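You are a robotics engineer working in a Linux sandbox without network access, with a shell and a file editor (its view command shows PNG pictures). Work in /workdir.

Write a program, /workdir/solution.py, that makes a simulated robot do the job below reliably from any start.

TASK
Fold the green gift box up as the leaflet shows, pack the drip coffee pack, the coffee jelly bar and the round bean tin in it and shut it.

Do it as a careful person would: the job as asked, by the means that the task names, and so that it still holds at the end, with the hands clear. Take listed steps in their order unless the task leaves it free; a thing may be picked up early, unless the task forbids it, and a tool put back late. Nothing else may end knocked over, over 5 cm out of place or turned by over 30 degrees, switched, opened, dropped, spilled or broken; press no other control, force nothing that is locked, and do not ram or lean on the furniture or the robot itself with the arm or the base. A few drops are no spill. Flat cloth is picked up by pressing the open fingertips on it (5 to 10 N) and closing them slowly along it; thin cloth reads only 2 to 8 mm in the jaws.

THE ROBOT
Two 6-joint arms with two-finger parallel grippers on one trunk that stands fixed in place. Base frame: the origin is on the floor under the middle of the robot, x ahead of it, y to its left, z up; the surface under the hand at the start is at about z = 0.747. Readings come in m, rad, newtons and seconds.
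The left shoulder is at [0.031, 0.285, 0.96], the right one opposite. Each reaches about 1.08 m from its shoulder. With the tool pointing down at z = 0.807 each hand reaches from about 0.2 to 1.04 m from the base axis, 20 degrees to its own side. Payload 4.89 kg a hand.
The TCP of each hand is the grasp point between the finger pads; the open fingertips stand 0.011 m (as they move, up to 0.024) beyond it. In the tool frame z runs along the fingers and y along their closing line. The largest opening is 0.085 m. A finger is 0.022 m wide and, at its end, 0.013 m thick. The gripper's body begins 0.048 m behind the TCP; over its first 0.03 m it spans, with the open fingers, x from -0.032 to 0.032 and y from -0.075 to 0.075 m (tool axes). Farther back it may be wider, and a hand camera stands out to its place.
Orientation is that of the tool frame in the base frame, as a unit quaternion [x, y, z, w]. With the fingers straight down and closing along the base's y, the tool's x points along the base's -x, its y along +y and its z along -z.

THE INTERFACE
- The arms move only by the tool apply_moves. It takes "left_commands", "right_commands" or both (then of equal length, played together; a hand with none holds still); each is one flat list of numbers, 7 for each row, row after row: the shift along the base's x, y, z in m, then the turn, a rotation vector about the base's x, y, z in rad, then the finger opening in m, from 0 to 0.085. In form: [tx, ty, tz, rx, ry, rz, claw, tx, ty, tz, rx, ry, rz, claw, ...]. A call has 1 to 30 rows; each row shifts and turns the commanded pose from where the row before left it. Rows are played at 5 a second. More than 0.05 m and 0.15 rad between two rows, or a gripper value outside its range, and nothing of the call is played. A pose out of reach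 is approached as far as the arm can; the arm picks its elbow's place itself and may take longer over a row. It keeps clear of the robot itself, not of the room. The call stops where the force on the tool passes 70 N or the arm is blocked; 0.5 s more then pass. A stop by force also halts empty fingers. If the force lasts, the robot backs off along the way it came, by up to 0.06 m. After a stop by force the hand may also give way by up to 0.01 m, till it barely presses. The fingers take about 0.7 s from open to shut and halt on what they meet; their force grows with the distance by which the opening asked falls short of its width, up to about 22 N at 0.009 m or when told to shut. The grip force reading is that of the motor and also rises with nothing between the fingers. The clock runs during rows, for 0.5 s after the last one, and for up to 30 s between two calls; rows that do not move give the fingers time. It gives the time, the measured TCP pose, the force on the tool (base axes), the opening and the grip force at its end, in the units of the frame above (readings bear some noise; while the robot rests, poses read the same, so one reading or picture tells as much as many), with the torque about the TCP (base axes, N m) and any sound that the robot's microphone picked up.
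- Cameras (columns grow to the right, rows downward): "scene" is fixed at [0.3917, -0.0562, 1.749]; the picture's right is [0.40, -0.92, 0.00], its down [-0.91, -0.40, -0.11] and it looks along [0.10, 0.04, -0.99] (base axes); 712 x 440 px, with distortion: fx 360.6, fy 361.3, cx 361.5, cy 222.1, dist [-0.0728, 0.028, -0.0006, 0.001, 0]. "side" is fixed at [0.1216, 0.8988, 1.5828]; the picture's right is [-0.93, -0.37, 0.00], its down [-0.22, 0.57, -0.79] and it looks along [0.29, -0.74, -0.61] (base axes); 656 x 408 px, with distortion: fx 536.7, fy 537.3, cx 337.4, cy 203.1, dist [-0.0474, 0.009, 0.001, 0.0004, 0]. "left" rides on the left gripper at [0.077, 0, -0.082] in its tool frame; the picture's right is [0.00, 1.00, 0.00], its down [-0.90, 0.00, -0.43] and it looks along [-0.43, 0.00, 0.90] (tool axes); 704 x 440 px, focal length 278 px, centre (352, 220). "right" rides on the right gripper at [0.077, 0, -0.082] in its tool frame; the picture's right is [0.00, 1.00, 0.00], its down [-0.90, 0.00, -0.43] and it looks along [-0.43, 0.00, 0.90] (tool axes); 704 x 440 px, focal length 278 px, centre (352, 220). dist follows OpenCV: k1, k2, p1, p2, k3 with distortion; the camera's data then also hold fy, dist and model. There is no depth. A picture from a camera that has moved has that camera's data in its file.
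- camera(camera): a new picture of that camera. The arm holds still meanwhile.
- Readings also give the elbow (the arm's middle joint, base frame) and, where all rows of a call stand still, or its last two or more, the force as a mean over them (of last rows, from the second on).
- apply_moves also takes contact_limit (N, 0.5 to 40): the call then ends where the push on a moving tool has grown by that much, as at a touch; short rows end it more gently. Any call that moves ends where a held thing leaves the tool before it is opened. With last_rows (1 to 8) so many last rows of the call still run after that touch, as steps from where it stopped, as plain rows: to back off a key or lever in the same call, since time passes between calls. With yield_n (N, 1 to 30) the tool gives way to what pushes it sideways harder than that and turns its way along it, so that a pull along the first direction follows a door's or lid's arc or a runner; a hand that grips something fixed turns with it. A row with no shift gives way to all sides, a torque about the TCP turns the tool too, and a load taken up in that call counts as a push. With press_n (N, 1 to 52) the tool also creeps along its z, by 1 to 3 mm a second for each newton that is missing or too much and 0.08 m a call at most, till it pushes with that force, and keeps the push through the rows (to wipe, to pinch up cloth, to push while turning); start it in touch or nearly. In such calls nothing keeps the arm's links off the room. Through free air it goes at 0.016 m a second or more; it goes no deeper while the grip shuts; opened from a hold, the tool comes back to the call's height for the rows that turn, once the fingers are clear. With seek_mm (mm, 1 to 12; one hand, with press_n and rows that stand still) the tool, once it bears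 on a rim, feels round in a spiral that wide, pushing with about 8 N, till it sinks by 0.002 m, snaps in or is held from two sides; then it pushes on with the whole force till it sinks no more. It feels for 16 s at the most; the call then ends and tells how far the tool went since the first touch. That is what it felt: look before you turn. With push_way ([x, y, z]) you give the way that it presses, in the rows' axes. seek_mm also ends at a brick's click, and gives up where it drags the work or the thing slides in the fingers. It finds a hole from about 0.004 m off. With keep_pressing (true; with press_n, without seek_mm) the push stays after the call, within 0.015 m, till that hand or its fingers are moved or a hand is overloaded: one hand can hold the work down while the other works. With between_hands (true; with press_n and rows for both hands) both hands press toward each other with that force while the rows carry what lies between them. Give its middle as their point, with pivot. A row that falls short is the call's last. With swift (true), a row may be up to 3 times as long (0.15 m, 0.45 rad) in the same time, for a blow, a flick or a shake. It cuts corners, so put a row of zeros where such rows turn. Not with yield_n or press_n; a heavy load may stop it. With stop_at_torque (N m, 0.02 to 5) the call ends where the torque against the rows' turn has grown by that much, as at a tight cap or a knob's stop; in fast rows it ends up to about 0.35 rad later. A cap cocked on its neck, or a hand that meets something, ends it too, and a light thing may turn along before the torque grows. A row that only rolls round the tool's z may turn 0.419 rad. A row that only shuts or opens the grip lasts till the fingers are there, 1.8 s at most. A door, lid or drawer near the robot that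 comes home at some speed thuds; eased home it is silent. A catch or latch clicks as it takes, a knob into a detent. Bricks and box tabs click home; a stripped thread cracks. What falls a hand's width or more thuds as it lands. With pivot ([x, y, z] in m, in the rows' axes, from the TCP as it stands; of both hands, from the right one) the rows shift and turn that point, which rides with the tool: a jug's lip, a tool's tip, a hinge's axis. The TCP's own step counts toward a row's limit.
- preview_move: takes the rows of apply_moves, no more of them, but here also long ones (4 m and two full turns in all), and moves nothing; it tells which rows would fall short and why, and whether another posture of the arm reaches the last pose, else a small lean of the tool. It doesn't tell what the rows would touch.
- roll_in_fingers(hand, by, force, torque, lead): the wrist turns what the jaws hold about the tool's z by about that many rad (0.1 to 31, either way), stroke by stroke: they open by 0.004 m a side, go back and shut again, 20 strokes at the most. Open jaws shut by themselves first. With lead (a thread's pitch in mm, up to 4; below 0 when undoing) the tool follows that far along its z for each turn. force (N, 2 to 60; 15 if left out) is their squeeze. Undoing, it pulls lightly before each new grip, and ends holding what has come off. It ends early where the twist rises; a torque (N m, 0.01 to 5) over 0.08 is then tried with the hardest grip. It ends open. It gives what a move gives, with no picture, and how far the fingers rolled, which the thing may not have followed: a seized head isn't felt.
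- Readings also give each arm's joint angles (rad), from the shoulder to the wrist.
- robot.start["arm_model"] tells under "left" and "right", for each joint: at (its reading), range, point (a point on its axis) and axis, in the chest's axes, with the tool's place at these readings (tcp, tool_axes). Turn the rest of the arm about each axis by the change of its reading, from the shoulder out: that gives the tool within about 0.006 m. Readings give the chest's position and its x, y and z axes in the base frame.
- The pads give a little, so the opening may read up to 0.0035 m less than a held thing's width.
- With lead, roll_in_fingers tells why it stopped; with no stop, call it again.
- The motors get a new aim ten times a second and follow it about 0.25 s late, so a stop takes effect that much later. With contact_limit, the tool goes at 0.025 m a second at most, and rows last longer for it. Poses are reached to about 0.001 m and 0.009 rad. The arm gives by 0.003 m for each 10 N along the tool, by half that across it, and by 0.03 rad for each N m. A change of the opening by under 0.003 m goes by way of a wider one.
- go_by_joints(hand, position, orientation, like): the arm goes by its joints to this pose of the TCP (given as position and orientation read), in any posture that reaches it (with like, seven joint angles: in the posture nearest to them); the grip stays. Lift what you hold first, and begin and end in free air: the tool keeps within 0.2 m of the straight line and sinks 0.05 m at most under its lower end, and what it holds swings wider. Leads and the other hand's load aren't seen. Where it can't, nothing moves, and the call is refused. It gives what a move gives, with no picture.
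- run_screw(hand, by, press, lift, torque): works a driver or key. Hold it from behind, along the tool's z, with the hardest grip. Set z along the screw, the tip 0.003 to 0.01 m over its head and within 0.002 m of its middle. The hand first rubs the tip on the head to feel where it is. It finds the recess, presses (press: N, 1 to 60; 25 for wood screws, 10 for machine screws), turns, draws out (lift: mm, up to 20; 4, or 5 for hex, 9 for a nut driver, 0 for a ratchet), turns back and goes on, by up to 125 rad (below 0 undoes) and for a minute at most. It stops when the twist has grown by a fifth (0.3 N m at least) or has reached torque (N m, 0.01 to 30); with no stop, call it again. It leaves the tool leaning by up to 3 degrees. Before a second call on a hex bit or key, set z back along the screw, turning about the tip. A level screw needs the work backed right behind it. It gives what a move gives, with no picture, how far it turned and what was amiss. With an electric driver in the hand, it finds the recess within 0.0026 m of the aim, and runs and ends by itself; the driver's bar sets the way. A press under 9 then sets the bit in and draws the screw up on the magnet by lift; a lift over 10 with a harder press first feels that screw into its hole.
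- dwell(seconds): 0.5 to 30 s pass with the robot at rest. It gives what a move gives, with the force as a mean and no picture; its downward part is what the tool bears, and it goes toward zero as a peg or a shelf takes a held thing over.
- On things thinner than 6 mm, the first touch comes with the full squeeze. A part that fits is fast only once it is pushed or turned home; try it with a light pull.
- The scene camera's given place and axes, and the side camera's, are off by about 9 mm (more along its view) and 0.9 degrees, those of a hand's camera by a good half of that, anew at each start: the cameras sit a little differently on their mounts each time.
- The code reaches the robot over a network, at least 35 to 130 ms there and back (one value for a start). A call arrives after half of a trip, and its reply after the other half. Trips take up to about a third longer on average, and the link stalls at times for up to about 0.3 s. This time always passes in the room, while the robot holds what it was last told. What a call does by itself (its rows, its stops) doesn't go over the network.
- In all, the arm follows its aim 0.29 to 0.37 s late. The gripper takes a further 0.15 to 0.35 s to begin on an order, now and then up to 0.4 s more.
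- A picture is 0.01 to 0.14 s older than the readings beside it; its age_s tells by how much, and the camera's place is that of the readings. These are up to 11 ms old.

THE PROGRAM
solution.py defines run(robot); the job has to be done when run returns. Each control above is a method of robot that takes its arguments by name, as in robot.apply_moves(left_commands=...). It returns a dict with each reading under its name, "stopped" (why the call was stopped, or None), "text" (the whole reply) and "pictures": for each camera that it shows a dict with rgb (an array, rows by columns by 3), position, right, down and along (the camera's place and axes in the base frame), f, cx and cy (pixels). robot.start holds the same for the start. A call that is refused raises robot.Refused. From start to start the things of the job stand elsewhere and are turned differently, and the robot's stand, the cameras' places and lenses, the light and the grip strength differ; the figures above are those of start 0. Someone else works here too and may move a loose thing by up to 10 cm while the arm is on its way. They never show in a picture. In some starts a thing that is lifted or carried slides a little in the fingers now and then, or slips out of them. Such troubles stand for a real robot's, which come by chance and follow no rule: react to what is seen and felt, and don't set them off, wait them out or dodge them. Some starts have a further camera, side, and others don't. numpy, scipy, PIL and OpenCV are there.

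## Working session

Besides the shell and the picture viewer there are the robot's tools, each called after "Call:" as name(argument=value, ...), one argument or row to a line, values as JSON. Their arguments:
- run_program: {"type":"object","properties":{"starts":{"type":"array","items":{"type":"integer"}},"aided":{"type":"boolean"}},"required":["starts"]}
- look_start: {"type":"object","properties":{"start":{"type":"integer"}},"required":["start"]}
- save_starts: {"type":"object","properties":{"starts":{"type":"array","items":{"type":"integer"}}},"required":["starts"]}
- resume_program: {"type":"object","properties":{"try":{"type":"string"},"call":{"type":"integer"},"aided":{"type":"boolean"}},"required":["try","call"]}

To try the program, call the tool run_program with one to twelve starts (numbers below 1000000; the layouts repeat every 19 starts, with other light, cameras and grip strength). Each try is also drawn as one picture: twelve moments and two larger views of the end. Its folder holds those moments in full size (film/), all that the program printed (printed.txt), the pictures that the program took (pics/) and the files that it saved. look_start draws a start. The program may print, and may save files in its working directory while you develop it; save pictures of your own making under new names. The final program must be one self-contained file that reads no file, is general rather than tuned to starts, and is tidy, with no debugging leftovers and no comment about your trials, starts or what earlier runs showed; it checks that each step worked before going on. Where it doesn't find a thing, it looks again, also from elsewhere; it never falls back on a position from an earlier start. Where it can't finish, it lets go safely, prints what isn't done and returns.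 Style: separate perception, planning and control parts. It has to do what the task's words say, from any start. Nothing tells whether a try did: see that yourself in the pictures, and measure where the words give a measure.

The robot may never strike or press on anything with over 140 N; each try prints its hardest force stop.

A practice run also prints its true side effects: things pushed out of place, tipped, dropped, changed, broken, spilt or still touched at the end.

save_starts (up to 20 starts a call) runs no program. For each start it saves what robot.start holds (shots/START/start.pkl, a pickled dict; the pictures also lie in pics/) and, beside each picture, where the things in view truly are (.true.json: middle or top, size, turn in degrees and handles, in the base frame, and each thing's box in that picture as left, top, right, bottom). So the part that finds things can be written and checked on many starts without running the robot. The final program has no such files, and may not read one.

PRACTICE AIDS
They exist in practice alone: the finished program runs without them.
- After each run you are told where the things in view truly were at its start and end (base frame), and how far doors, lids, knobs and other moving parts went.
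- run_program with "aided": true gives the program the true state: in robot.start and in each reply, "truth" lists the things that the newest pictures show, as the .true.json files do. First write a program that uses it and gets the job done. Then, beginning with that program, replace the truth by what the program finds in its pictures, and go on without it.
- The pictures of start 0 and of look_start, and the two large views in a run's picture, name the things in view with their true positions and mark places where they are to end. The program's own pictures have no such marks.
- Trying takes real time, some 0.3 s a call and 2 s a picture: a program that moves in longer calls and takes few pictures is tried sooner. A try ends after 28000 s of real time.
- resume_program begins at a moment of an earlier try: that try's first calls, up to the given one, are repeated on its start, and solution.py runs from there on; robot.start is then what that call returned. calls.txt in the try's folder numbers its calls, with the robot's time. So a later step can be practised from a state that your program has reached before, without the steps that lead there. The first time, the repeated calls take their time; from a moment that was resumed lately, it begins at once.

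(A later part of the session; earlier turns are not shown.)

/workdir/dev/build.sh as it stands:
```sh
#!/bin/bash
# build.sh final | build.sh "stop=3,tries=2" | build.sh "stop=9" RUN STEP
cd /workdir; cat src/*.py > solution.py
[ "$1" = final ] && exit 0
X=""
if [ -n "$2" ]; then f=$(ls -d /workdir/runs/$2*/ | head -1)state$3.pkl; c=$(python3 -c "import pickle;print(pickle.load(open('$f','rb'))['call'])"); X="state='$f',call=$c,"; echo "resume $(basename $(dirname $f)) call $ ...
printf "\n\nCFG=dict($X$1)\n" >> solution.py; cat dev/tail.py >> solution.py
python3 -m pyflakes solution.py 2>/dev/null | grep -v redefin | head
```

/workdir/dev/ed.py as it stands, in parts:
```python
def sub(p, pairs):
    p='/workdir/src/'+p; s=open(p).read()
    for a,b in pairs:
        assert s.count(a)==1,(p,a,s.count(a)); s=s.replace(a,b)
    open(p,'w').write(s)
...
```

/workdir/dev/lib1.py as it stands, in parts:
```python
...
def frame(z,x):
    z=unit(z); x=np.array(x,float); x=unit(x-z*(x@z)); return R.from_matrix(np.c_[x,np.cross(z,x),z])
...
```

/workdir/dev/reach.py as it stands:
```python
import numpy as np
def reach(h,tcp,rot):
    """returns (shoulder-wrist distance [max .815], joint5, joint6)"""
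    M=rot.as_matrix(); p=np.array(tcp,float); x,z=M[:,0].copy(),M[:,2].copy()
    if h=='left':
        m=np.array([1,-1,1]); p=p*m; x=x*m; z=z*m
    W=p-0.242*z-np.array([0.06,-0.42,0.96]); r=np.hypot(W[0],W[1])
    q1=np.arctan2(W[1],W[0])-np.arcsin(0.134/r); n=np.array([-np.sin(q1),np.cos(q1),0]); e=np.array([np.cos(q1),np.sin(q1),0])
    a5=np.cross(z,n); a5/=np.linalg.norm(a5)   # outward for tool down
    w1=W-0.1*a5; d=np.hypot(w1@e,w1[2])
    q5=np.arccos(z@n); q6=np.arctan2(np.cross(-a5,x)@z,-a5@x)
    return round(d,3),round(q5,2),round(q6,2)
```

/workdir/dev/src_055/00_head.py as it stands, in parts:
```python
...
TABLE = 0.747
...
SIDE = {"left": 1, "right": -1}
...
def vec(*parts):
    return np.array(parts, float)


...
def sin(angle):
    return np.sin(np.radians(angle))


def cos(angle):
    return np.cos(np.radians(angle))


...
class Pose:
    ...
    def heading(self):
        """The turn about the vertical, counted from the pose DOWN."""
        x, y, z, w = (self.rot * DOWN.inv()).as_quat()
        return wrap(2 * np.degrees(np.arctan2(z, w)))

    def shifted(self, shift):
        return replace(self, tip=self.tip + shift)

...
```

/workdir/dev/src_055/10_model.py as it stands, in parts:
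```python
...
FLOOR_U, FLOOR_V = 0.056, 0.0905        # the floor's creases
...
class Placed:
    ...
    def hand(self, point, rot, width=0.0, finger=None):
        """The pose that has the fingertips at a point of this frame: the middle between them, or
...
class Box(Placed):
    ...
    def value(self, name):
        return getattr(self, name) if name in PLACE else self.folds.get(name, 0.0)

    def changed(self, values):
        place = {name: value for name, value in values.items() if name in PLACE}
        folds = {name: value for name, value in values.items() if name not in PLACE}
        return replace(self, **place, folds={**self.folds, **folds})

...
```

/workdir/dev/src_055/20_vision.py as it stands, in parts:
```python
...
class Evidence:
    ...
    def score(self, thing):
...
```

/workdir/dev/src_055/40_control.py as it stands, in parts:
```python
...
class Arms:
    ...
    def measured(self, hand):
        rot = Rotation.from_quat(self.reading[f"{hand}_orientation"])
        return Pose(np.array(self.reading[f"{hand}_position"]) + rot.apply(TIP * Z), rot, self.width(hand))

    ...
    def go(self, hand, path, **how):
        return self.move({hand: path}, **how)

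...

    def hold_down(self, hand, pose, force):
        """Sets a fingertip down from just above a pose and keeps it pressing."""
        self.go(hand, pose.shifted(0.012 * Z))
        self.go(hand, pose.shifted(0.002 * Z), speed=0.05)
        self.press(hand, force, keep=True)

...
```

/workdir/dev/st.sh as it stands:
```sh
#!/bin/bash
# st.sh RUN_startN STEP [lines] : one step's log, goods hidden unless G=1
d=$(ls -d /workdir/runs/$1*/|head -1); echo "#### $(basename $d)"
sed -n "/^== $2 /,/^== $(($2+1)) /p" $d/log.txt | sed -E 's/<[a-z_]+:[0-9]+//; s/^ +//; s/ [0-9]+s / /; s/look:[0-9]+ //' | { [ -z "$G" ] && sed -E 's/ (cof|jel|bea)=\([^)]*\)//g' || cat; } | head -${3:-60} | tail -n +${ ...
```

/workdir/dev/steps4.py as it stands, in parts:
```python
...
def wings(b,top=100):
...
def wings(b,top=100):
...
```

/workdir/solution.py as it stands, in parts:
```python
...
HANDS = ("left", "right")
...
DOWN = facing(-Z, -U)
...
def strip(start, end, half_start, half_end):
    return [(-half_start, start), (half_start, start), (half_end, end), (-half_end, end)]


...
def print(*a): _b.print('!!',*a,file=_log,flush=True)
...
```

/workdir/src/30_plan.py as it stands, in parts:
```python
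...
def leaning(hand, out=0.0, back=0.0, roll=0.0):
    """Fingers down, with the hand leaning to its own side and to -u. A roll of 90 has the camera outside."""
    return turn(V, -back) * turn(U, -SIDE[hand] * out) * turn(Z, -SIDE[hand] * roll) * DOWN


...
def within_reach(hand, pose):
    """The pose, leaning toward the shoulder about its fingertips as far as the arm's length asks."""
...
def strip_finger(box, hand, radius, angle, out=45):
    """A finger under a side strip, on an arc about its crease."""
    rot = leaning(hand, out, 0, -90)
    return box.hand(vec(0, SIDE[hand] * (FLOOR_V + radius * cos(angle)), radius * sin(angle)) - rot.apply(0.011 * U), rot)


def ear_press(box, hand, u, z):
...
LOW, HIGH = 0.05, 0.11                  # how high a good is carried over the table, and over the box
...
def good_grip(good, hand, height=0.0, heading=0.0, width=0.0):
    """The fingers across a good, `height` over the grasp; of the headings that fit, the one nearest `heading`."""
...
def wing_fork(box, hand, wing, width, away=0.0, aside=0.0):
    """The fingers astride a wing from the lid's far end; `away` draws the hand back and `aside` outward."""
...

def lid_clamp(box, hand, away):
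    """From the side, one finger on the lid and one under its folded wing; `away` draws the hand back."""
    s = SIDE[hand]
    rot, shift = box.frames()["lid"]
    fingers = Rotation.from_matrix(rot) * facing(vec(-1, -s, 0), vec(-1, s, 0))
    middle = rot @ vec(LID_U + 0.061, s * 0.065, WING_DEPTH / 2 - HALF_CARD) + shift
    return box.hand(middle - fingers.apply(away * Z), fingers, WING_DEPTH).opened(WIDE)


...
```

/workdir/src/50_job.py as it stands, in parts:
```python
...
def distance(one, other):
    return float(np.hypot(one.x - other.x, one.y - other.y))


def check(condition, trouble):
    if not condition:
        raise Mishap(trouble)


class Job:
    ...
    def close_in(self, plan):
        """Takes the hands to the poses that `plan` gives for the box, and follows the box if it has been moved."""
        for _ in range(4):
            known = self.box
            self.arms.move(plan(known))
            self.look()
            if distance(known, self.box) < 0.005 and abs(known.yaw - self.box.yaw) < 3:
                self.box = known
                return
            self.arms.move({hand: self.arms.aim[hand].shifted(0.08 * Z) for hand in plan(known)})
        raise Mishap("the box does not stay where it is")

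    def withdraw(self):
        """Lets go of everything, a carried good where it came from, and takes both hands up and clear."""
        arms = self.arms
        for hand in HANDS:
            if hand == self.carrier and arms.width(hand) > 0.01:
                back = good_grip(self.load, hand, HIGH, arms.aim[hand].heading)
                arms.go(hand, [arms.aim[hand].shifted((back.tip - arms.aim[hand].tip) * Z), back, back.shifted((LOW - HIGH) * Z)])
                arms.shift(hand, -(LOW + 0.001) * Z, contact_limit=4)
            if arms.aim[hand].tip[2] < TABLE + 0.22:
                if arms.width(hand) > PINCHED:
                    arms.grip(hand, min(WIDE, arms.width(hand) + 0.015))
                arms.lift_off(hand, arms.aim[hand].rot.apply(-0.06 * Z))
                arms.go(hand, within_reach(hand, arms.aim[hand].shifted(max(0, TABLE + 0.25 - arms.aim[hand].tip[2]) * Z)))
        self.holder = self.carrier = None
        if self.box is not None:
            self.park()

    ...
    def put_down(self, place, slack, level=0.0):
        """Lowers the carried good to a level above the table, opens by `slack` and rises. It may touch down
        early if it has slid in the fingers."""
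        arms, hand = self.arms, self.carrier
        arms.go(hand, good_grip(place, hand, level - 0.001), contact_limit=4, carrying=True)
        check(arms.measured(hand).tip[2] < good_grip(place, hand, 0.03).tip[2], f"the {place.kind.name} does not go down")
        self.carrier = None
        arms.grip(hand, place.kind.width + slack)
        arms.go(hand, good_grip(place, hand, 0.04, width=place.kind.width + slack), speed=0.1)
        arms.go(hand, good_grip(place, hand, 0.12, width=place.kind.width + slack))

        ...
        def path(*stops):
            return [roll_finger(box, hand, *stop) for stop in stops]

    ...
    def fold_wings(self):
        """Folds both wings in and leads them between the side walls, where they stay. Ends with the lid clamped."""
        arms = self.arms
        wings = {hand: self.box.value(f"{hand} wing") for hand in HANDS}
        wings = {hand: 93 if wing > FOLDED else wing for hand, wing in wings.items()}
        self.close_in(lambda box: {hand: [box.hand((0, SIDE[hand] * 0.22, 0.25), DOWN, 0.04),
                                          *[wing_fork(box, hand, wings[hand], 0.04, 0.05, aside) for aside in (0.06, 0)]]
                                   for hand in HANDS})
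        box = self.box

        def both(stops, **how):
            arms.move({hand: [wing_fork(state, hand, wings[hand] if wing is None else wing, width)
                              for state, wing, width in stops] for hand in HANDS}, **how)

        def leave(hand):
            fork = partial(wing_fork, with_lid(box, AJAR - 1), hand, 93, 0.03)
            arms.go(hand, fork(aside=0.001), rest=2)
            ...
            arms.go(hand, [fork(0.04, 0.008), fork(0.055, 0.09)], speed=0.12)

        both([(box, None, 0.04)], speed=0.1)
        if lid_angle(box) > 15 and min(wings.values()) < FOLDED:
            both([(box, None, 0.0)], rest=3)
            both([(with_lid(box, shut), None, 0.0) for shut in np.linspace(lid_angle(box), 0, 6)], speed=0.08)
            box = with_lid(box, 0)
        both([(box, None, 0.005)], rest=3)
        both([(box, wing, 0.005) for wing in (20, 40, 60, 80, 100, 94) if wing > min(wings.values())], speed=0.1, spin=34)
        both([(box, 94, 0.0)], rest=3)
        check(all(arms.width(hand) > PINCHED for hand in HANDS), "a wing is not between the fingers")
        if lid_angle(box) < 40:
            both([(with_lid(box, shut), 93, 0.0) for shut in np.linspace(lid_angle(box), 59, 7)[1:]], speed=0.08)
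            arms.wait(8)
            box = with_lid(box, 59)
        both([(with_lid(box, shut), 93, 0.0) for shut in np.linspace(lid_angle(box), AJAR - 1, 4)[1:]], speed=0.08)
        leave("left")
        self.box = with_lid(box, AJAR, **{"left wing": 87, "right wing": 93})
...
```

```bash
cd /workdir; dev/st.sh 055_start47 15 80; G=1 dev/st.sh 055_start44 1 60; G=1 dev/st.sh 055_start49 1 30
```

```text
#### 055_start47
445 close_in:1123 L[0,0,0]w40.1 R[1,0,0]w40.4 
LOOK 448 ag0.75 d0.3 e(-4.8,0.3,-0.1) lfe=80/90 lb=94/88 rbe=83/90
449 close_in:1128 L[0,0,0]w40.1 R[0,0,0]w40.4 
450 close_in:1123 L[0,0,1]w40.1 R[0,-1,0]w40.4 
LOOK 453 ag0.96 d0.3 e(0.6,0.0,-0.3) lfe=81/90 lb=94/88
454 close_in:1128 L[0,0,0]w40.1 R[-1,-1,0]w40.4 
455 close_in:1123 L[0,0,-1]w40.1 R[1,0,0]w40.4 
LOOK 458 ag0.80 d0.4 e(0.1,-0.1,-1.5) lfe=82/90 lb=94/88 lbe=82/90
459 fold_wings:1532 L[0,1,0]w40.1 R[-1,1,0]w40.4 
460 fold_wings:1537 L[0,0,0]w6.0 R[1,0,0]w5.2 
461 fold_wings:1538 L[0,1,0]w4.5 R[0,-1,0]w5.2 y=62 yaw=1 lid=1 lw=95 rw=90
462 fold_wings:1539 L[0,3,0]w1.9 R[0,-3,0]w2.0 rw=93
463 fold_wings:1542 L[0,2,0]w1.9 R[2,0,4]w2.0 x=655 y=60 lid=60
464 fold_wings:1543  
465 fold_wings:1545 L[-1,2,0]w1.9 R[0,-1,1]w2.0 lid=35
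466 fold_wings:1546 L[0,0,1]w30.0 lw=87
467 fold_wings:1546 L[1,0,0]w30.0 
468 fold_wings:1546 L[-1,0,-1]w30.0 ba=90
LOOK 471 ag0.89 d0.2 e(0.5,0.1,-0.0) lfe=83/90 lb=94/88 rbe=82/90
472 clamp_lid:1559 L[0,-1,0]w85.4 
473 clamp_lid:1560 L[0,-1,0]w85.4 
474 clamp_lid:1561 L[2,2,-1]w56.5 x=658 y=62 yaw=-1 rw=90
475 fold_wings:1551 R[0,-1,0]w30.1 rw=87
476 fold_wings:1551 R[0,0,0]w30.1 
477 fold_wings:1551 R[0,1,0]w30.1 
LOOK 480 ag0.90 d0.3 e(-0.5,-0.1,-1.0) lfe=83/90 lb=94/88 rw=88/87
481 fold_tuck:1570 R[1,0,0]w50.1 x=656
482 fold_tuck:1572 R[-1,1,1]w50.1 lw=89 tu=136
483 fold_tuck:1574  
484 fold_tuck:1575 R[-1,0,0]w50.1 tu=94
485 fold_tuck:1577 L[1,1,0]w71.8 lw=87
486 fold_tuck:1578 L[0,1,0]w71.8 
487 park:1095 L[0,1,0]w85.3 
LOOK 490 ag0.92 d0.3 e(0.3,-0.4,-0.1) lb=94/88
== 16 shut the lid call 490 real 1280s
#### 055_start44
GOOD 18 coffee (802,398,-80) q0.83 e(2.0,-0.4,2)
GOOD 18 jelly (889,401,-112) q0.91 e(1.5,1.6,-2)
GOOD 18 bean (765,-200,4) q0.73 e(-1.0,-1.0,0)
19 pick:1214 R[0,0,-1]w85.3 
GOOD 20 bean (768,-198,2) q0.53 e(1.6,0.9,0)
21 pick:1214 R[0,0,0]w85.3 bea=(744,-198,11,127,0)
GOOD 22 bean (740,-197,0) q0.69 e(5.0,0.5,0)
23 pick:1221 R[0,1,0]w85.3 bea=(683,-197,11,128,0)
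24 pick:1214 R[0,0,0]w85.3 
GOOD 25 bean (683,-197,7) q0.64 e(0.2,0.3,0)
26 pick:1214 R[0,0,0]w85.3 
GOOD 27 bean (684,-197,2) q0.52 e(1.1,-0.0,0)
28 pick:1214 R[0,0,0]w85.3 
GOOD 29 bean (684,-197,-10) q0.67 e(0.8,0.5,0)
30 pick:1226 R[0,0,-1]w75.4 
31 pick:1227 R[0,-1,0]w75.4 
32 pick:1229 R[0,0,0]w55.0 
33 carry:1239 R[1,0,0]w55.0 bea=(685,-198,62,128,0)
34 carry:1239 R[0,1,0]w55.0 bea=(815,-226,59,128,0)
35 put_down:1246 R[0,-1,0]w55.0 bea=(814,-226,11,128,0)
36 put_down:1249 R[0,0,1]w74.7 
37 put_down:1250 R[-1,1,-1]w74.7 
38 put_down:1251 R[1,0,0]w74.7 
39 park:1095 L[0,1,0]w85.3 R[0,0,0]w85.0 
LOOK 42 ag1.00 d0.2 e(0.3,0.2,-0.0) 
GOOD 45 coffee (802,397,-81) q0.83 e(2.2,-0.6,1)
GOOD 45 jelly (890,400,-112) q0.91 e(1.9,1.4,-2)
GOOD 45 bean (813,-227,6) q0.70 e(-0.8,-1.4,0)
== 2 raise the front wall call 45 real 79s
#### 055_start49
GOOD 18 coffee none
GOOD 18 jelly (646,375,-27) q0.98 e(-1.6,1.1,2)
GOOD 18 bean (499,-275,5) q0.63 e(1.0,0.3,0)
19 find:1202 L[1,0,0]w84.9 R[0,0,0]w85.1 
GOOD 22 coffee (678,521,-31) q0.78 e(3.2,2.7,-1)
== 2 raise the front wall call 22 real 46s
```

```bash
cd /workdir; cat src/20_vision.py
```

```text
# ======================================================================================
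# Perception
# ======================================================================================

CELL = 0.005
GRID_X, GRID_Y = np.meshgrid(np.arange(0.1, 1.3, CELL), np.arange(-0.8, 0.9, CELL), indexing="ij")
MOUNT_SPREAD = {True: vec(*[0.008] * 3, *[0.004] * 3), False: vec(*[0.014] * 3, *[0.008] * 3)}


def sort_colours(rgb):
    """Colour name -> which pixels have it. Ratios of the channels are used, so shade does no harm."""
    red, green, blue = np.moveaxis(cv2.GaussianBlur(rgb.astype(np.float32), (0, 0), 0.7) + 4, 2, 0)
    greenish, warm = np.log(green / red), np.log(green / blue)
    dark = (np.abs(greenish) < 0.15) & (np.abs(warm) < 0.35) & (green < 100)
    dark = cv2.morphologyEx(dark.astype(np.uint8), cv2.MORPH_CLOSE, np.ones((7, 7))) > 0
    return {
        "card": (greenish > 0.17) & (warm > 0.08) & (green > 24),
        "wood": (greenish < -0.06) & (greenish > -0.55) & (warm > 0.19) & (warm < 0.68) & (red > 45) & ~dark,
        "red": (greenish < np.where(warm < 0.15, -0.35, -0.62)) & (warm < 0.45) & (red > 45),
        "blue": (greenish > 0.2) & (warm < -0.22) & (blue > 60),
        "gold": (greenish > -0.62) & (greenish < 0) & (warm > 0.68) & (red > 60),
        "pale": (np.abs(greenish) < 0.16) & (np.abs(warm) < 0.19) & (green > 85),
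        "dark": dark,
    }


class View:
    """One picture without its lens distortion. `mount` is the camera's error: a turn and a shift."""

    def __init__(self, name, picture, mount):
        self.name, self.mount = name, mount
        self.focus = vec(picture["f"], picture.get("fy", picture["f"]))
        self.middle = vec(picture["cx"], picture["cy"])
        self.eye = np.asarray(picture["position"], float)
        self.axes = np.array([picture["right"], picture["down"], picture["along"]], float)
        rgb = np.ascontiguousarray(picture["rgb"], np.uint8)
        if picture.get("dist") is not None:
            lens = np.column_stack([np.diag([*self.focus, 0])[:, :2], [*self.middle, 1]])
            rgb = cv2.undistort(rgb, lens, np.asarray(picture["dist"], float))
        self.size = rgb.shape[:2]
        self.colours = sort_colours(rgb)
        red, green = rgb[..., 0].astype(np.float32), rgb[..., 1].astype(np.float32)
        self.greenness = (green - red) / (green + red + 8)

    def project(self, points, mount=None):
        """The pixels of these points; those behind the lens land far outside the picture."""
        mount = self.mount if mount is None else mount
        seen = (points - self.eye) @ (cv2.Rodrigues(mount[:3])[0] @ self.axes).T + mount[3:]
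        return seen[..., :2] / np.maximum(seen[..., 2:], 0.005) * self.focus + self.middle

    def is_clear_of(self, thing):
        """Whether all of the thing lies in front of the lens."""
        return ((np.vstack(thing.faces()) - self.eye) @ self.axes[2]).min() > 0.03

    def silhouette(self, thing):
        faces, mask = thing.faces(self.eye), np.zeros(self.size, np.uint8)
        corners = np.round(self.project(np.vstack(faces)) * 16).astype(np.int32)
        for outline in np.split(corners, np.cumsum([len(face) for face in faces])[:-1]):
            cv2.fillPoly(mask, [outline], 1, cv2.LINE_8, 4)
        return mask

    def keep_to(self, table):
        """Forgets the card that has no table behind it: pictures and plants farther off are green too."""
        rows, columns = np.indices(self.size, np.float32)
        rays = np.dstack([(np.dstack([columns, rows]) - self.middle) / self.focus, np.ones(self.size)]) @ self.axes
        spots = self.eye + rays * (TABLE - self.eye[2]) / np.minimum(rays[..., 2:], -0.01)
        self.colours["card"] &= sample(table.astype(np.float32), grid_cells(spots)) > 0.5

    def from_above(self, mask, height=0.0):
        """A mask of this picture laid out on the grid, at a height over the table."""
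        pixels = self.project(np.dstack([GRID_X, GRID_Y, np.full_like(GRID_X, TABLE + height)]))
        return sample(mask.astype(np.float32), pixels)


def grid_cells(points):
    """The column and the row of the grid under each point."""
    return (points[..., 1::-1] - vec(GRID_Y[0, 0], GRID_X[0, 0])) / CELL


def sample(image, pixels):
    return cv2.remap(image, np.clip(pixels, -9, 9999).astype(np.float32), None, cv2.INTER_LINEAR)


class Evidence:
    """Scores a thing's silhouette: its own colours count for it, the background's against it."""

    def __init__(self, views, own, background):
        self.views = views
        self.weights = [sum(view.colours[name].astype(np.float32) for name in own)
                        - sum(view.colours[name].astype(np.float32) for name in background) for view in views]

    def score(self, thing):
        total = 0.0
        for view, weight in zip(self.views, self.weights):
            mask = view.silhouette(thing)
            left, top, wide, high = cv2.boundingRect(mask)
            area = np.s_[top:top + high, left:left + wide]
            total += float((weight[area] * mask[area]).sum())
        return total

    def best(self, things):
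        return max(things, key=self.score)

    def climb(self, thing, steps):
        """Shifts a thing along its own axes and turns it, by so many mm or half degrees, while the score rises."""
        score = self.score(thing)
        for step in steps:
            for _ in range(12):
                before = score
                for u, v, swing in step * np.vstack([np.eye(3), -np.eye(3)]):
                    trial = thing.moved(u / 1000, v / 1000, swing / 2)
                    trial_score = self.score(trial)
                    if trial_score > score:
                        thing, score = trial, trial_score
                if score == before:
                    break
        return thing


def outline_samples():
    """Points round all panels: for each the two corners that it lies between, and its share of the way."""
    samples, first = [], 0
    for *_, outline in PANELS.values():
        for i in range(len(outline)):
            j = (i + 1) % len(outline)
            count = int(np.linalg.norm(outline[j] - outline[i]) / 0.005)
            samples += [(first + i, first + j, (k + 0.5) / count) for k in range(count)]
        first += len(outline)
    start, end, share = np.array(samples).T
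    return start.astype(int), end.astype(int), share[:, None]


OUTLINE = outline_samples()


class Contour:
    """Where the card ends and the table begins in one view, sought within `reach` pixels of a box's outline."""

    def __init__(self, view, box, reach):
        self.view = view
        start, end, share = OUTLINE
        corners = view.project(np.vstack(box.faces(view.eye)))
        pixels = corners[start] * (1 - share) + corners[end] * share
        along = corners[end] - corners[start]
        normals = along[:, ::-1] * vec(1, -1) / (np.linalg.norm(along, axis=1, keepdims=True) + 1e-9)

        def across(image, offsets):
            return sample(image.astype(np.float32), pixels[:, None] + normals[:, None] * offsets[..., None])

        covered = across(view.silhouette(box), vec(-3, 3)) > 0.5
        normals = normals * np.where(covered[:, 1:], -1, 1)
        offsets = np.arange(-reach - 3.0, reach + 4)
        card, wood = (across(view.colours[name], offsets) > 0.5 for name in ("card", "wood"))
        edge = card[:, :-6] & card[:, 1:-5] & wood[:, 5:-1] & wood[:, 6:]
        nearest = offsets[3:-3][np.argmin(np.where(edge, np.abs(offsets[3:-3]), 99), axis=1)]
        for _ in range(2):
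            profile = across(view.greenness, nearest[:, None] + np.linspace(-2.5, 2.5, 11))
            inside = (profile - profile[:, -1:]) / np.maximum(profile[:, :1] - profile[:, -1:], 0.05)
            nearest = nearest + (np.clip(inside, 0, 1).sum(axis=1) - 0.5) * 0.5 - 2.5
        outer = covered[:, 0] != covered[:, 1]
        self.used = outer & edge.any(axis=1)
        self.expected = int((outer & (card | wood)[:, [reach, reach + 6]].all(axis=1)).sum())
        self.normals = normals[self.used]
        self.pixels = (pixels + normals * nearest[:, None])[self.used]

    def misfit(self, box, mount):
        start, end, share = (part[self.used] for part in OUTLINE)
        corners = np.vstack(box.faces(self.view.eye))
        pixels = self.view.project(corners[start] * (1 - share) + corners[end] * share, mount)
        return ((pixels - self.pixels) * self.normals).sum(axis=1)


def fit_outline(views, box, spreads, reaches, mounts=None):
    """Fits a box's outline to the edges of the card in the views, by robust least squares.

    `spreads` tells which of the box's values may change, and how far they are likely to. The cameras'
    `mounts`, if given, are fitted too, in place. Returns the box, the share of its outline that lies on
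    an edge, and how uncertain its place is.
    """
    names, cameras = list(spreads), list(mounts or {})
    spread = np.concatenate([list(spreads.values())] + [MOUNT_SPREAD[name in HANDS] for name in cameras])
    prior = np.concatenate([[box.value(name) for name in names], np.zeros(6 * len(cameras))])
    state = np.concatenate([prior[:len(names)]] + [mounts[name] for name in cameras])

    def unpack(values):
        return box.changed(dict(zip(names, values))), dict(zip(cameras, values[len(names):].reshape(-1, 6)))

    def misfit(values):
        trial, trial_mounts = unpack(values)
        return np.concatenate([contour.misfit(trial, trial_mounts.get(contour.view.name)) for contour in contours])

    for reach in reaches:
        contours = [Contour(view, unpack(state)[0], reach) for view in views]
        error = misfit(state)
        slopes = np.column_stack([(misfit(state + step) - error) * 1e3 for step in np.diag(spread) * 1e-3])
        step = np.zeros(len(state))
        for _ in range(4):
            weighted = slopes.T / (1 + ((error + slopes @ step) / (0.25 * reach)) ** 2)
            normal = weighted @ slopes + np.eye(len(state))
            step = -np.linalg.solve(normal, weighted @ error + (state - prior) / spread)
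        state = state + step * spread
        for name, mount in unpack(state)[1].items():
            mounts[name][:] = mount
    agreement = (np.abs(misfit(state)) < 1.5).sum() / max(sum(contour.expected for contour in contours), 40)
    doubt = np.sqrt(np.diag(np.linalg.inv(normal))) * spread
    return unpack(state)[0], agreement, float(np.linalg.norm(doubt[:3] * vec(1, 1, 0.002)))


def fit_box(views, box, unsure, far=False):
    """The box fitted near its expected state. The `unsure` folds are tried at all their angles; with `far`
    so is a wide area round it. Returns what fit_outline returns."""
    views = [view for view in views if view.is_clear_of(box)]
    evidence, expected = Evidence(views, ("card",), ("wood",)), box
    if far:
        shifts = np.arange(-0.125, 0.13, 0.025)
        box = evidence.best(replace(box, x=box.x + x, y=box.y + y) for x in shifts for y in shifts)
        box = evidence.best(replace(box, yaw=box.yaw + yaw) for yaw in range(-60, 61, 10))
    for steps in ((8, 4), (4, 2)):
        box = evidence.climb(box, steps)
        for name in unsure:
            trials = [box.changed({name: angle}) for angle in (expected.value(name), *range(0, 101, 5))]
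            box = max(trials, key=lambda trial: evidence.score(trial) - 5 * abs(trial.value(name) - expected.value(name)))
    spreads = {"x": 0.01, "y": 0.01, "yaw": 3.0}
    spreads.update({name: 5.0 if name in unsure else 2.0 for name in PANELS if name != "floor"})
    return fit_outline(views, box, spreads, (6, 4, 3, 2))


def stencil(box, half):
    """The box's shape from above on a small grid, with its origin `half` cells from each border."""
    shape = np.zeros((2 * half + 1, 2 * half + 1), np.float32)
    for face in box.faces():
        cv2.fillPoly(shape, [np.round((face - box.centre)[:, 1::-1] / CELL + half).astype(np.int32)], 1.0)
    return shape


def find_blank(views):
    """The flat blank's rough place, by matching its shape to the card seen from above; or None."""
    card = np.sum([view.from_above(view.colours["card"]) for view in views], axis=0)
    wood = np.sum([view.from_above(view.colours["wood"]) for view in views], axis=0)
    half = int(0.3 / CELL)
    votes = np.pad((card - wood) / np.maximum(card + wood, 1), half)
    best, blank = 0.55, None
    for yaw in range(-180, 180, 4):
        shape = stencil(Box(yaw=yaw), half)
        match = cv2.matchTemplate(votes, shape, cv2.TM_CCORR) / shape.sum()
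        cell = np.unravel_index(np.argmax(match), match.shape)
        if match[cell] > best:
            best, blank = match[cell], Box(GRID_X[cell], GRID_Y[cell], yaw)
    return blank


def around(place, radius):
    """The cells of the grid within a radius of a place."""
    return np.hypot(GRID_X - place.x, GRID_Y - place.y) < radius


def disc(radius):
    cells = 2 * int(round(radius / CELL)) + 1
    return cv2.getStructuringElement(cv2.MORPH_ELLIPSE, (cells, cells))


def local_share(layer, radius):
    return cv2.filter2D(layer, -1, disc(radius) / disc(radius).sum())


def fit_good(views, guess):
    """The good fitted near a guess, and how well its colours and its outline match there (0 to 1)."""
    kind = guess.kind
    evidence = Evidence(views, {kind.mark, kind.body}, ("wood", "card"))
    good = guess
    for steps in ((8,), (8, 4, 2, 1, 0.5)):
        if not kind.is_round:
            good = evidence.best(replace(good, yaw=yaw) for yaw in (good.yaw, *range(-90, 90, 15)))
        good = evidence.climb(good, steps)
    quality = 0.0
    for view in views:
        mask = view.silhouette(good)
        ring = cv2.dilate(mask, np.ones((11, 11))) > cv2.dilate(mask, np.ones((5, 5)))
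        if mask.sum() > 80:
            inside, table = mask > 0, view.colours["wood"] | view.colours["card"]
            marked = min(1.0, view.colours[kind.mark][inside].mean() / 0.06)
            coloured = min(1.0, (view.colours[kind.mark] | view.colours[kind.body])[inside].mean() / 0.5)
            quality = max(quality, marked * coloured * (1 - table[inside].mean()) ** 2 * table[ring].mean())
    return good, quality


def find_good(views, kind, region, least=0.35):
    """The good of this kind within a region of the grid, or None if nothing there has the `least` quality."""
    likely = np.zeros_like(GRID_X, np.float32)
    for view in views:
        mark, body, table = (view.from_above(mask, kind.height) for mask in (
            view.colours[kind.mark], view.colours[kind.mark] | view.colours[kind.body],
            view.colours["wood"] | view.colours["card"]))
        likely += np.minimum(local_share(mark, 0.035), 0.05) * local_share(body, 0.02) * local_share(table, 0.08)
    likely, found = likely * region, []
    while len(found) < 3 and likely.max() > 0.003:
        cell = np.unravel_index(np.argmax(likely), likely.shape)
        found.append(fit_good(views, Good(GRID_X[cell], GRID_Y[cell], 0.0, kind)))
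        likely[around(Placed(GRID_X[cell], GRID_Y[cell]), 0.07)] = 0
    good, quality = max(found, key=lambda pair: pair[1], default=(None, 0.0))
    return good if quality > least else None


def find_table(views, blank):
    """The cells of the grid that are table top, bare or with small things on it, round the blank."""
    bare = np.any([view.from_above(view.colours["wood"]) > 0.5 for view in views], axis=0).astype(np.uint8)
    bare = cv2.morphologyEx(bare, cv2.MORPH_OPEN, disc(0.015))
    front = np.percentile([GRID_X[:, 0][row > 0].min() for row in (bare * around(blank, 0.3)).T if row.any()], 15)
    covered = footprint(blank, 0.01) & (GRID_X >= front)
    top = cv2.morphologyEx(bare | covered, cv2.MORPH_CLOSE, disc(0.045))
    _, labels = cv2.connectedComponents(top)
    return labels == np.bincount(labels[covered]).argmax()


def footprint(thing, margin):
    """The cells of the grid under a thing or within a margin of it."""
    mask = np.zeros(GRID_X.shape, np.uint8)
    for face in thing.faces():
        cv2.fillPoly(mask, [np.round(grid_cells(face)).astype(np.int32)], 1)
    return cv2.dilate(mask, disc(margin)) > 0


class Eyes:
    """The cameras, and what has been learnt of how they sit on their mounts."""

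    def __init__(self, robot):
        self.robot = robot
        self.mounts = {name: np.zeros(6) for name in robot.start["pictures"]}

    def first_views(self):
        return [View(name, picture, self.mounts[name]) for name, picture in self.robot.start["pictures"].items()]

    def views(self, *cameras):
        return [View(name, self.robot.camera(camera=name)["pictures"][name], self.mounts[name])
                for name in cameras or ("scene", *HANDS)]

    def calibrate(self, views):
        """Fits the mounts and the flat blank together. Returns the blank, or None if they do not agree."""
        blank = find_blank(views)
        if blank is None:
            return None
        for mount in self.mounts.values():
            mount[:] = 0
        spreads = {"x": 0.03, "y": 0.03, "yaw": 5.0}
        blank, agreement, _ = fit_outline(views, blank, spreads, (14, 10, 8, 5, 3, 2, 2), self.mounts)
        return blank if agreement > 0.85 else None
```

```bash
cd /workdir; dev/build.sh final; python3 -m pyflakes solution.py; awk 'length>120{print FILENAME": "FNR": "length}' src/*.py; python3 - <<'EOF'
import ast,re
s=open('solution.py').read(); t=ast.parse(s)
names=set()
for n in ast.walk(t):
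    if isinstance(n,(ast.FunctionDef,ast.ClassDef)): names.add(n.name)
for n in t.body:
    if isinstance(n,ast.Assign):
        for x in ast.walk(n.targets[0]):
            if isinstance(x,ast.Name): names.add(x.id)
print('once:',[n for n in names if len(re.findall(r'\b'+n+r'\b',s))<2])
# unused args
for n in ast.walk(t):
    if isinstance(n,ast.FunctionDef):
        body=ast.unparse(n.body) if False else '\n'.join(ast.unparse(b) for b in n.body)
        for a in n.args.args:
            if a.arg!='self' and not re.search(r'\b'+a.arg+r'\b',body): print('unused arg',n.name,a.arg)
EOF
cat dev/ed.py; cat dev/dry.py | head -50
```

```text
src/20_vision.py: 222: 122
src/30_plan.py: 183: 122
src/50_job.py: 108: 130
src/50_job.py: 114: 123
src/50_job.py: 218: 122
src/50_job.py: 489: 121
src/50_job.py: 509: 122
once: ['run']
unused arg faces eye
def sub(p, pairs):
    p='/workdir/src/'+p; s=open(p).read()
    for a,b in pairs:
        assert s.count(a)==1,(p,a,s.count(a)); s=s.replace(a,b)
    open(p,'w').write(s)
def between(p,a,b):
    s=open('/workdir/src/'+p).read(); i=s.index(a); return s[i:s.index(b,i)]
import sys,json,glob,pickle
sys.path.insert(0,'/workdir/dev')
exec(''.join(open(f).read() for f in sorted(glob.glob('/workdir/src/*.py'))))
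from reach import reach
from PIL import Image
class Fake:
    Refused=KeyError
    def __init__(s,st): s.start=st; s.r={k:v for k,v in st.items() if k!='pictures'}; s.r['text']=''; s.worst={}; s.tag=''
    def apply_moves(s,**k):
        for h in HANDS:
            c=k.get(h+'_commands')
            if c is None: continue
            p=np.array(s.r[h+'_position']); q=Rotation.from_quat(s.r[h+'_orientation'])
            for row in np.reshape(c,(-1,7)):
                assert np.linalg.norm(row[:3])<=0.05 and np.linalg.norm(row[3:6])<=0.15 and 0<=row[6]<=0.085,(s.tag,row)
                p=p+row[:3]; q=Rotation.from_rotvec(row[3:6])*q; d,j5,j6=reach(h,p,q)
                w=s.worst.setdefault(s.tag,[0,0]); w[0]=max(w[0],d); w[1]=max(w[1],abs(j6))
            s.r[h+'_position']=p.tolist(); s.r[h+'_orientation']=q.as_quat().tolist(); s.r[h+'_width']=max(row[6],0.002)
        s.r['stopped']=None; return dict(s.r)
    def dwell(s,**k): return dict(s.r)
    def go_by_joints(s,**k): return dict(s.r)
check=lambda *a:None
Job.look=lambda s,*a:[]
Eyes.views=lambda s,*a:[]
ims=[]; _fg=find_good
for n in map(int,sys.argv[1:]) if len(sys.argv)>1 else range(19):
    T={t['name']:t for f in glob.glob(f'/workdir/shots/{n}/pics/*.true.json') for t in json.load(open(f))['things']}
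    st=pickle.load(open(f'/workdir/shots/{n}/start.pkl','rb')); rb=Fake(st); job=Job(rb); views=job.eyes.first_views()
    t=T['green gift box']; blank=Box(*t['centre'][:2],wrap(t['yaw']+90)); G={k:Good(*T[k.name]['centre'][:2],T[k.name]['yaw'],k) for k in GOODS}; G0=dict(G)
    Eyes.calibrate=lambda s,v:blank; tab=globals().get('_ft',find_table); _ft=tab; table=tab(views,blank); find_table=lambda v,b:table
    find_good=lambda v,k,r,*a:G[k]; fit_good=lambda v,g:(g,1)
    pd=globals().get('_pd',Job.put_down); _pd=pd
    def put(s,place,*a): G[place.kind]=place; pd(s,place,*a)
    pu=globals().get('_pu',Job.push); _pu=pu
    def push(s,good,hand): pu(s,good,hand); G[good.kind]=in_box(s.box,good.kind,SLOTS[good.kind][1])
    Job.push=push
    Job.put_down=put
    for i,(what,action,folds) in enumerate(job.steps()):
        rb.tag=f'{i}'; action()
        if i==1:
            L=job.layout; goal=L.folding_place(blank); im=np.dstack([table*120]*3).astype(np.uint8); im[L.keep_clear(blank)]+=np.uint8([0,0,90]); im[footprint(blank,0)]=(0,120,0); im[footprint(goal,0)]|=np.uint8([0,128,0])
            for k in GOODS: im[footprint(G0[k],0)]=(255,160,0); im[footprint(G[k],0)]=(255,0,0)
            ims.append(Image.fromarray(im[::-1,::-1][20:210,20:300]))
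    print(n,f'near {L.near:.2f} goal ({goal.x:.2f},{goal.y:.2f}) moved',[k.name[:4] for k in GOODS if k in G and False],{k:(round(w[0],3),round(w[1],2)) for k,w in rb.worst.items() if w[0]>0.805 or w[1]>2.7})
from mont import mont
mont(ims,'/workdir/dev/m.png',5,1.0)
python3.13: No module named pyflakes
```

```bash
cd /workdir; python3 - <<'EOF'
import sys; sys.path.insert(0,'dev')
from ed import *
sub('20_vision.py',[
('''            trials = [box.changed({name: angle}) for angle in (expected.value(name), *range(0, 101, 5))]
            box = max(trials, key=lambda trial: evidence.score(trial) - 5 * abs(trial.value(name) - expected.value(name)))
''','''            likely = expected.value(name)
            trials = [box.changed({name: angle}) for angle in (likely, *range(0, 101, 5))]
            box = max(trials, key=lambda trial: evidence.score(trial) - 5 * abs(trial.value(name) - likely))
''')])
sub('30_plan.py',[
('''    rot = leaning(hand, out, 0, -90)
    return box.hand(vec(0, SIDE[hand] * (FLOOR_V + radius * cos(angle)), radius * sin(angle)) - rot.apply(0.011 * U), rot)
''','''    rot = leaning(hand, out, 0, -90)
    touch = vec(0, SIDE[hand] * (FLOOR_V + radius * cos(angle)), radius * sin(angle))
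    return box.hand(touch - rot.apply(0.011 * U), rot)
''')])
sub('40_control.py',[
('''    def hold_down(self, hand, pose, force):
''','''    def at_level(self, hand, height):
        """The hand's present aim, taken straight up or down to a height in the base frame."""
        return self.aim[hand].shifted((height - self.aim[hand].tip[2]) * Z)

    def hold_down(self, hand, pose, force):
''')])
sub('50_job.py',[
('''                arms.go(hand, [arms.aim[hand].shifted((back.tip - arms.aim[hand].tip) * Z), back, back.shifted((LOW - HIGH) * Z)])
''','''                arms.go(hand, [arms.at_level(hand, back.tip[2]), back, back.shifted((LOW - HIGH) * Z)])
'''),
('''                arms.go(hand, within_reach(hand, arms.aim[hand].shifted(max(0, TABLE + 0.25 - arms.aim[hand].tip[2]) * Z)))
''','''                arms.go(hand, within_reach(hand, arms.at_level(hand, max(TABLE + 0.25, arms.aim[hand].tip[2]))))
'''),
('''        check(arms.measured(hand).tip[2] < good_grip(place, hand, 0.03).tip[2], f"the {place.kind.name} does not go down")
''','''        above = arms.measured(hand).tip[2] - good_grip(place, hand).tip[2]
        check(above < 0.03, f"the {place.kind.name} does not go down")
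'''),
('''        both([(box, wing, 0.005) for wing in (20, 40, 60, 80, 100, 94) if wing > min(wings.values())], speed=0.1, spin=34)
''','''        inward = [wing for wing in (20, 40, 60, 80, 100, 94) if wing > min(wings.values())]
        both([(box, wing, 0.005) for wing in inward], speed=0.1, spin=34)
'''),
('distance(known, self.box) < 0.005 and abs(known.yaw','distance(known, self.box) < 0.007 and abs(known.yaw'),
])
EOF
awk 'length>120{print FILENAME": "FNR": "length": "$0}' src/*.py
```

```text
src/50_job.py: 490: 121:                                           *[wing_fork(box, hand, wings[hand], 0.04, 0.05, aside) for aside in (0.06, 0)]]
```

```bash
cd /workdir; python3 - <<'EOF'
import sys; sys.path.insert(0,'dev')
from ed import *
sub('50_job.py',[
('''        self.close_in(lambda box: {hand: [box.hand((0, SIDE[hand] * 0.22, 0.25), DOWN, 0.04),
                                          *[wing_fork(box, hand, wings[hand], 0.04, 0.05, aside) for aside in (0.06, 0)]]
                                   for hand in HANDS})
''','''        self.close_in(lambda box: {hand: way_to_wing(box, hand, wings[hand]) for hand in HANDS})
''')])
sub('30_plan.py',[
('''def lid_clamp(box, hand, away):
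''','''def way_to_wing(box, hand, wing):
    """From beside the box to just beyond a wing's far end, with the fingers open."""
    return [box.hand((0, SIDE[hand] * 0.22, 0.25), DOWN, 0.04),
            *[wing_fork(box, hand, wing, 0.04, 0.05, aside) for aside in (0.06, 0)]]


def lid_clamp(box, hand, away):
''')])
EOF
cat > dev/lint.py <<'EOF'
import ast,re,symtable,builtins
s=open('/workdir/solution.py').read(); t=ast.parse(s)
top=symtable.symtable(s,'s','exec'); G={x.get_name() for x in top.get_symbols() if x.is_assigned() or x.is_imported() or x.is_namespace()}
used=set()
def walk(tb):
    for x in tb.get_symbols():
        if x.is_global() and x.is_referenced() or (tb is top and x.is_referenced()):
            used.add(x.get_name())
            if x.get_name() not in G and not hasattr(builtins,x.get_name()): print('undefined',x.get_name(),'in',tb.get_name())
        if tb.get_type()=='function' and x.is_local() and not x.is_referenced() and not x.is_parameter() and x.get_name()!='_' and not any(x.get_name() in c.get_frees() for c in tb.get_children() if c.get_type()=='function'): print('unused local',x.get_name(),'in',tb.get_name())
    for c in tb.get_children(): walk(c)
walk(top)
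print('unused globals',G-used-{'run'})
for i,l in enumerate(s.split('\n')):
    if len(l)>120: print('long',i+1)
print('prints',[l.strip() for l in s.split('\n') if 'print(' in l and 'footprint' not in l]); print('open(' in s, len(s.split('\n')),'lines')
EOF
dev/build.sh final; python3 dev/lint.py; timeout 500 python3 dev/dry.py 0 7 15 2>&1 | tail; tail -c 300 src/50_job.py | cat -A | tail -4; grep -n -B4 "^def run" solution.py
```

```text
unused local x in heading
unused local y in heading
unused local first in outline_samples
unused local trial in misfit
unused local trial_mounts in misfit
unused local length in edge_ramp
unused local beside in way_to_box
unused local i in rows
unused local rest_of_rows in move
unused local ears in steps
unused local place in survey
unused local views in find
unused local grip in slide
unused globals set()
prints ['print(f"Trouble: {mishap}.")', 'print(f"Could not {what}: {mishap}.")', 'print("Not done: " + "; ".join(what for what, _, _ in steps[done:]) + ".")', 'print("The box is folded, packed and shut.")']
False 1627 lines
0 near 0.31 goal (0.42,0.07) moved [] {}
7 near 0.55 goal (0.64,0.07) moved [] {}
15 near 0.41 goal (0.52,0.07) moved [] {}
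RTS[2:], 88))$
        self.look("lid", "tuck", "left wing", "right wing")$
        check(min(lid_angle(self.box), self.box.value("tuck")) > 77, "the lid is not shut with its tuck flap inside")$
        check(all(self.box.value(f"{side} wing") > FOLDED for side in HANDS), "a wing is outside its wall")$
1610-        self.box = with_lid(self.box, 90, **dict.fromkeys(LID_PARTS[2:], 88))
1611-        self.look("lid", "tuck", "left wing", "right wing")
1612-        check(min(lid_angle(self.box), self.box.value("tuck")) > 77, "the lid is not shut with its tuck flap inside")
1613-        check(all(self.box.value(f"{side} wing") > FOLDED for side in HANDS), "a wing is outside its wall")
1614:def run(robot):
```

```bash
cd /workdir; printf '\n\n' >> src/50_job.py; sed -i 's/        x, y, z, w = (self.rot \* DOWN.inv()).as_quat()/        *_, z, w = (self.rot * DOWN.inv()).as_quat()/' src/00_head.py; dev/build.sh final; grep -n -B3 "^def run" solution.py; grep -n "as_quat()$" solution.py; python3 -c "import solution"; rm -rf dev/src_057; cp -r src dev/src_057; cp solution.py dev/final_057.py; python3 -c "
print([(s,s%19) for s in (116,118,119,122,127,128,129,131,132,114)])"
```

```text
1613-        check(all(self.box.value(f"{side} wing") > FOLDED for side in HANDS), "a wing is outside its wall")
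1614-
1615-
1616:def run(robot):
81:        *_, z, w = (self.rot * DOWN.inv()).as_quat()
[(116, 2), (118, 4), (119, 5), (122, 8), (127, 13), (128, 14), (129, 15), (131, 17), (132, 18), (114, 0)]
```

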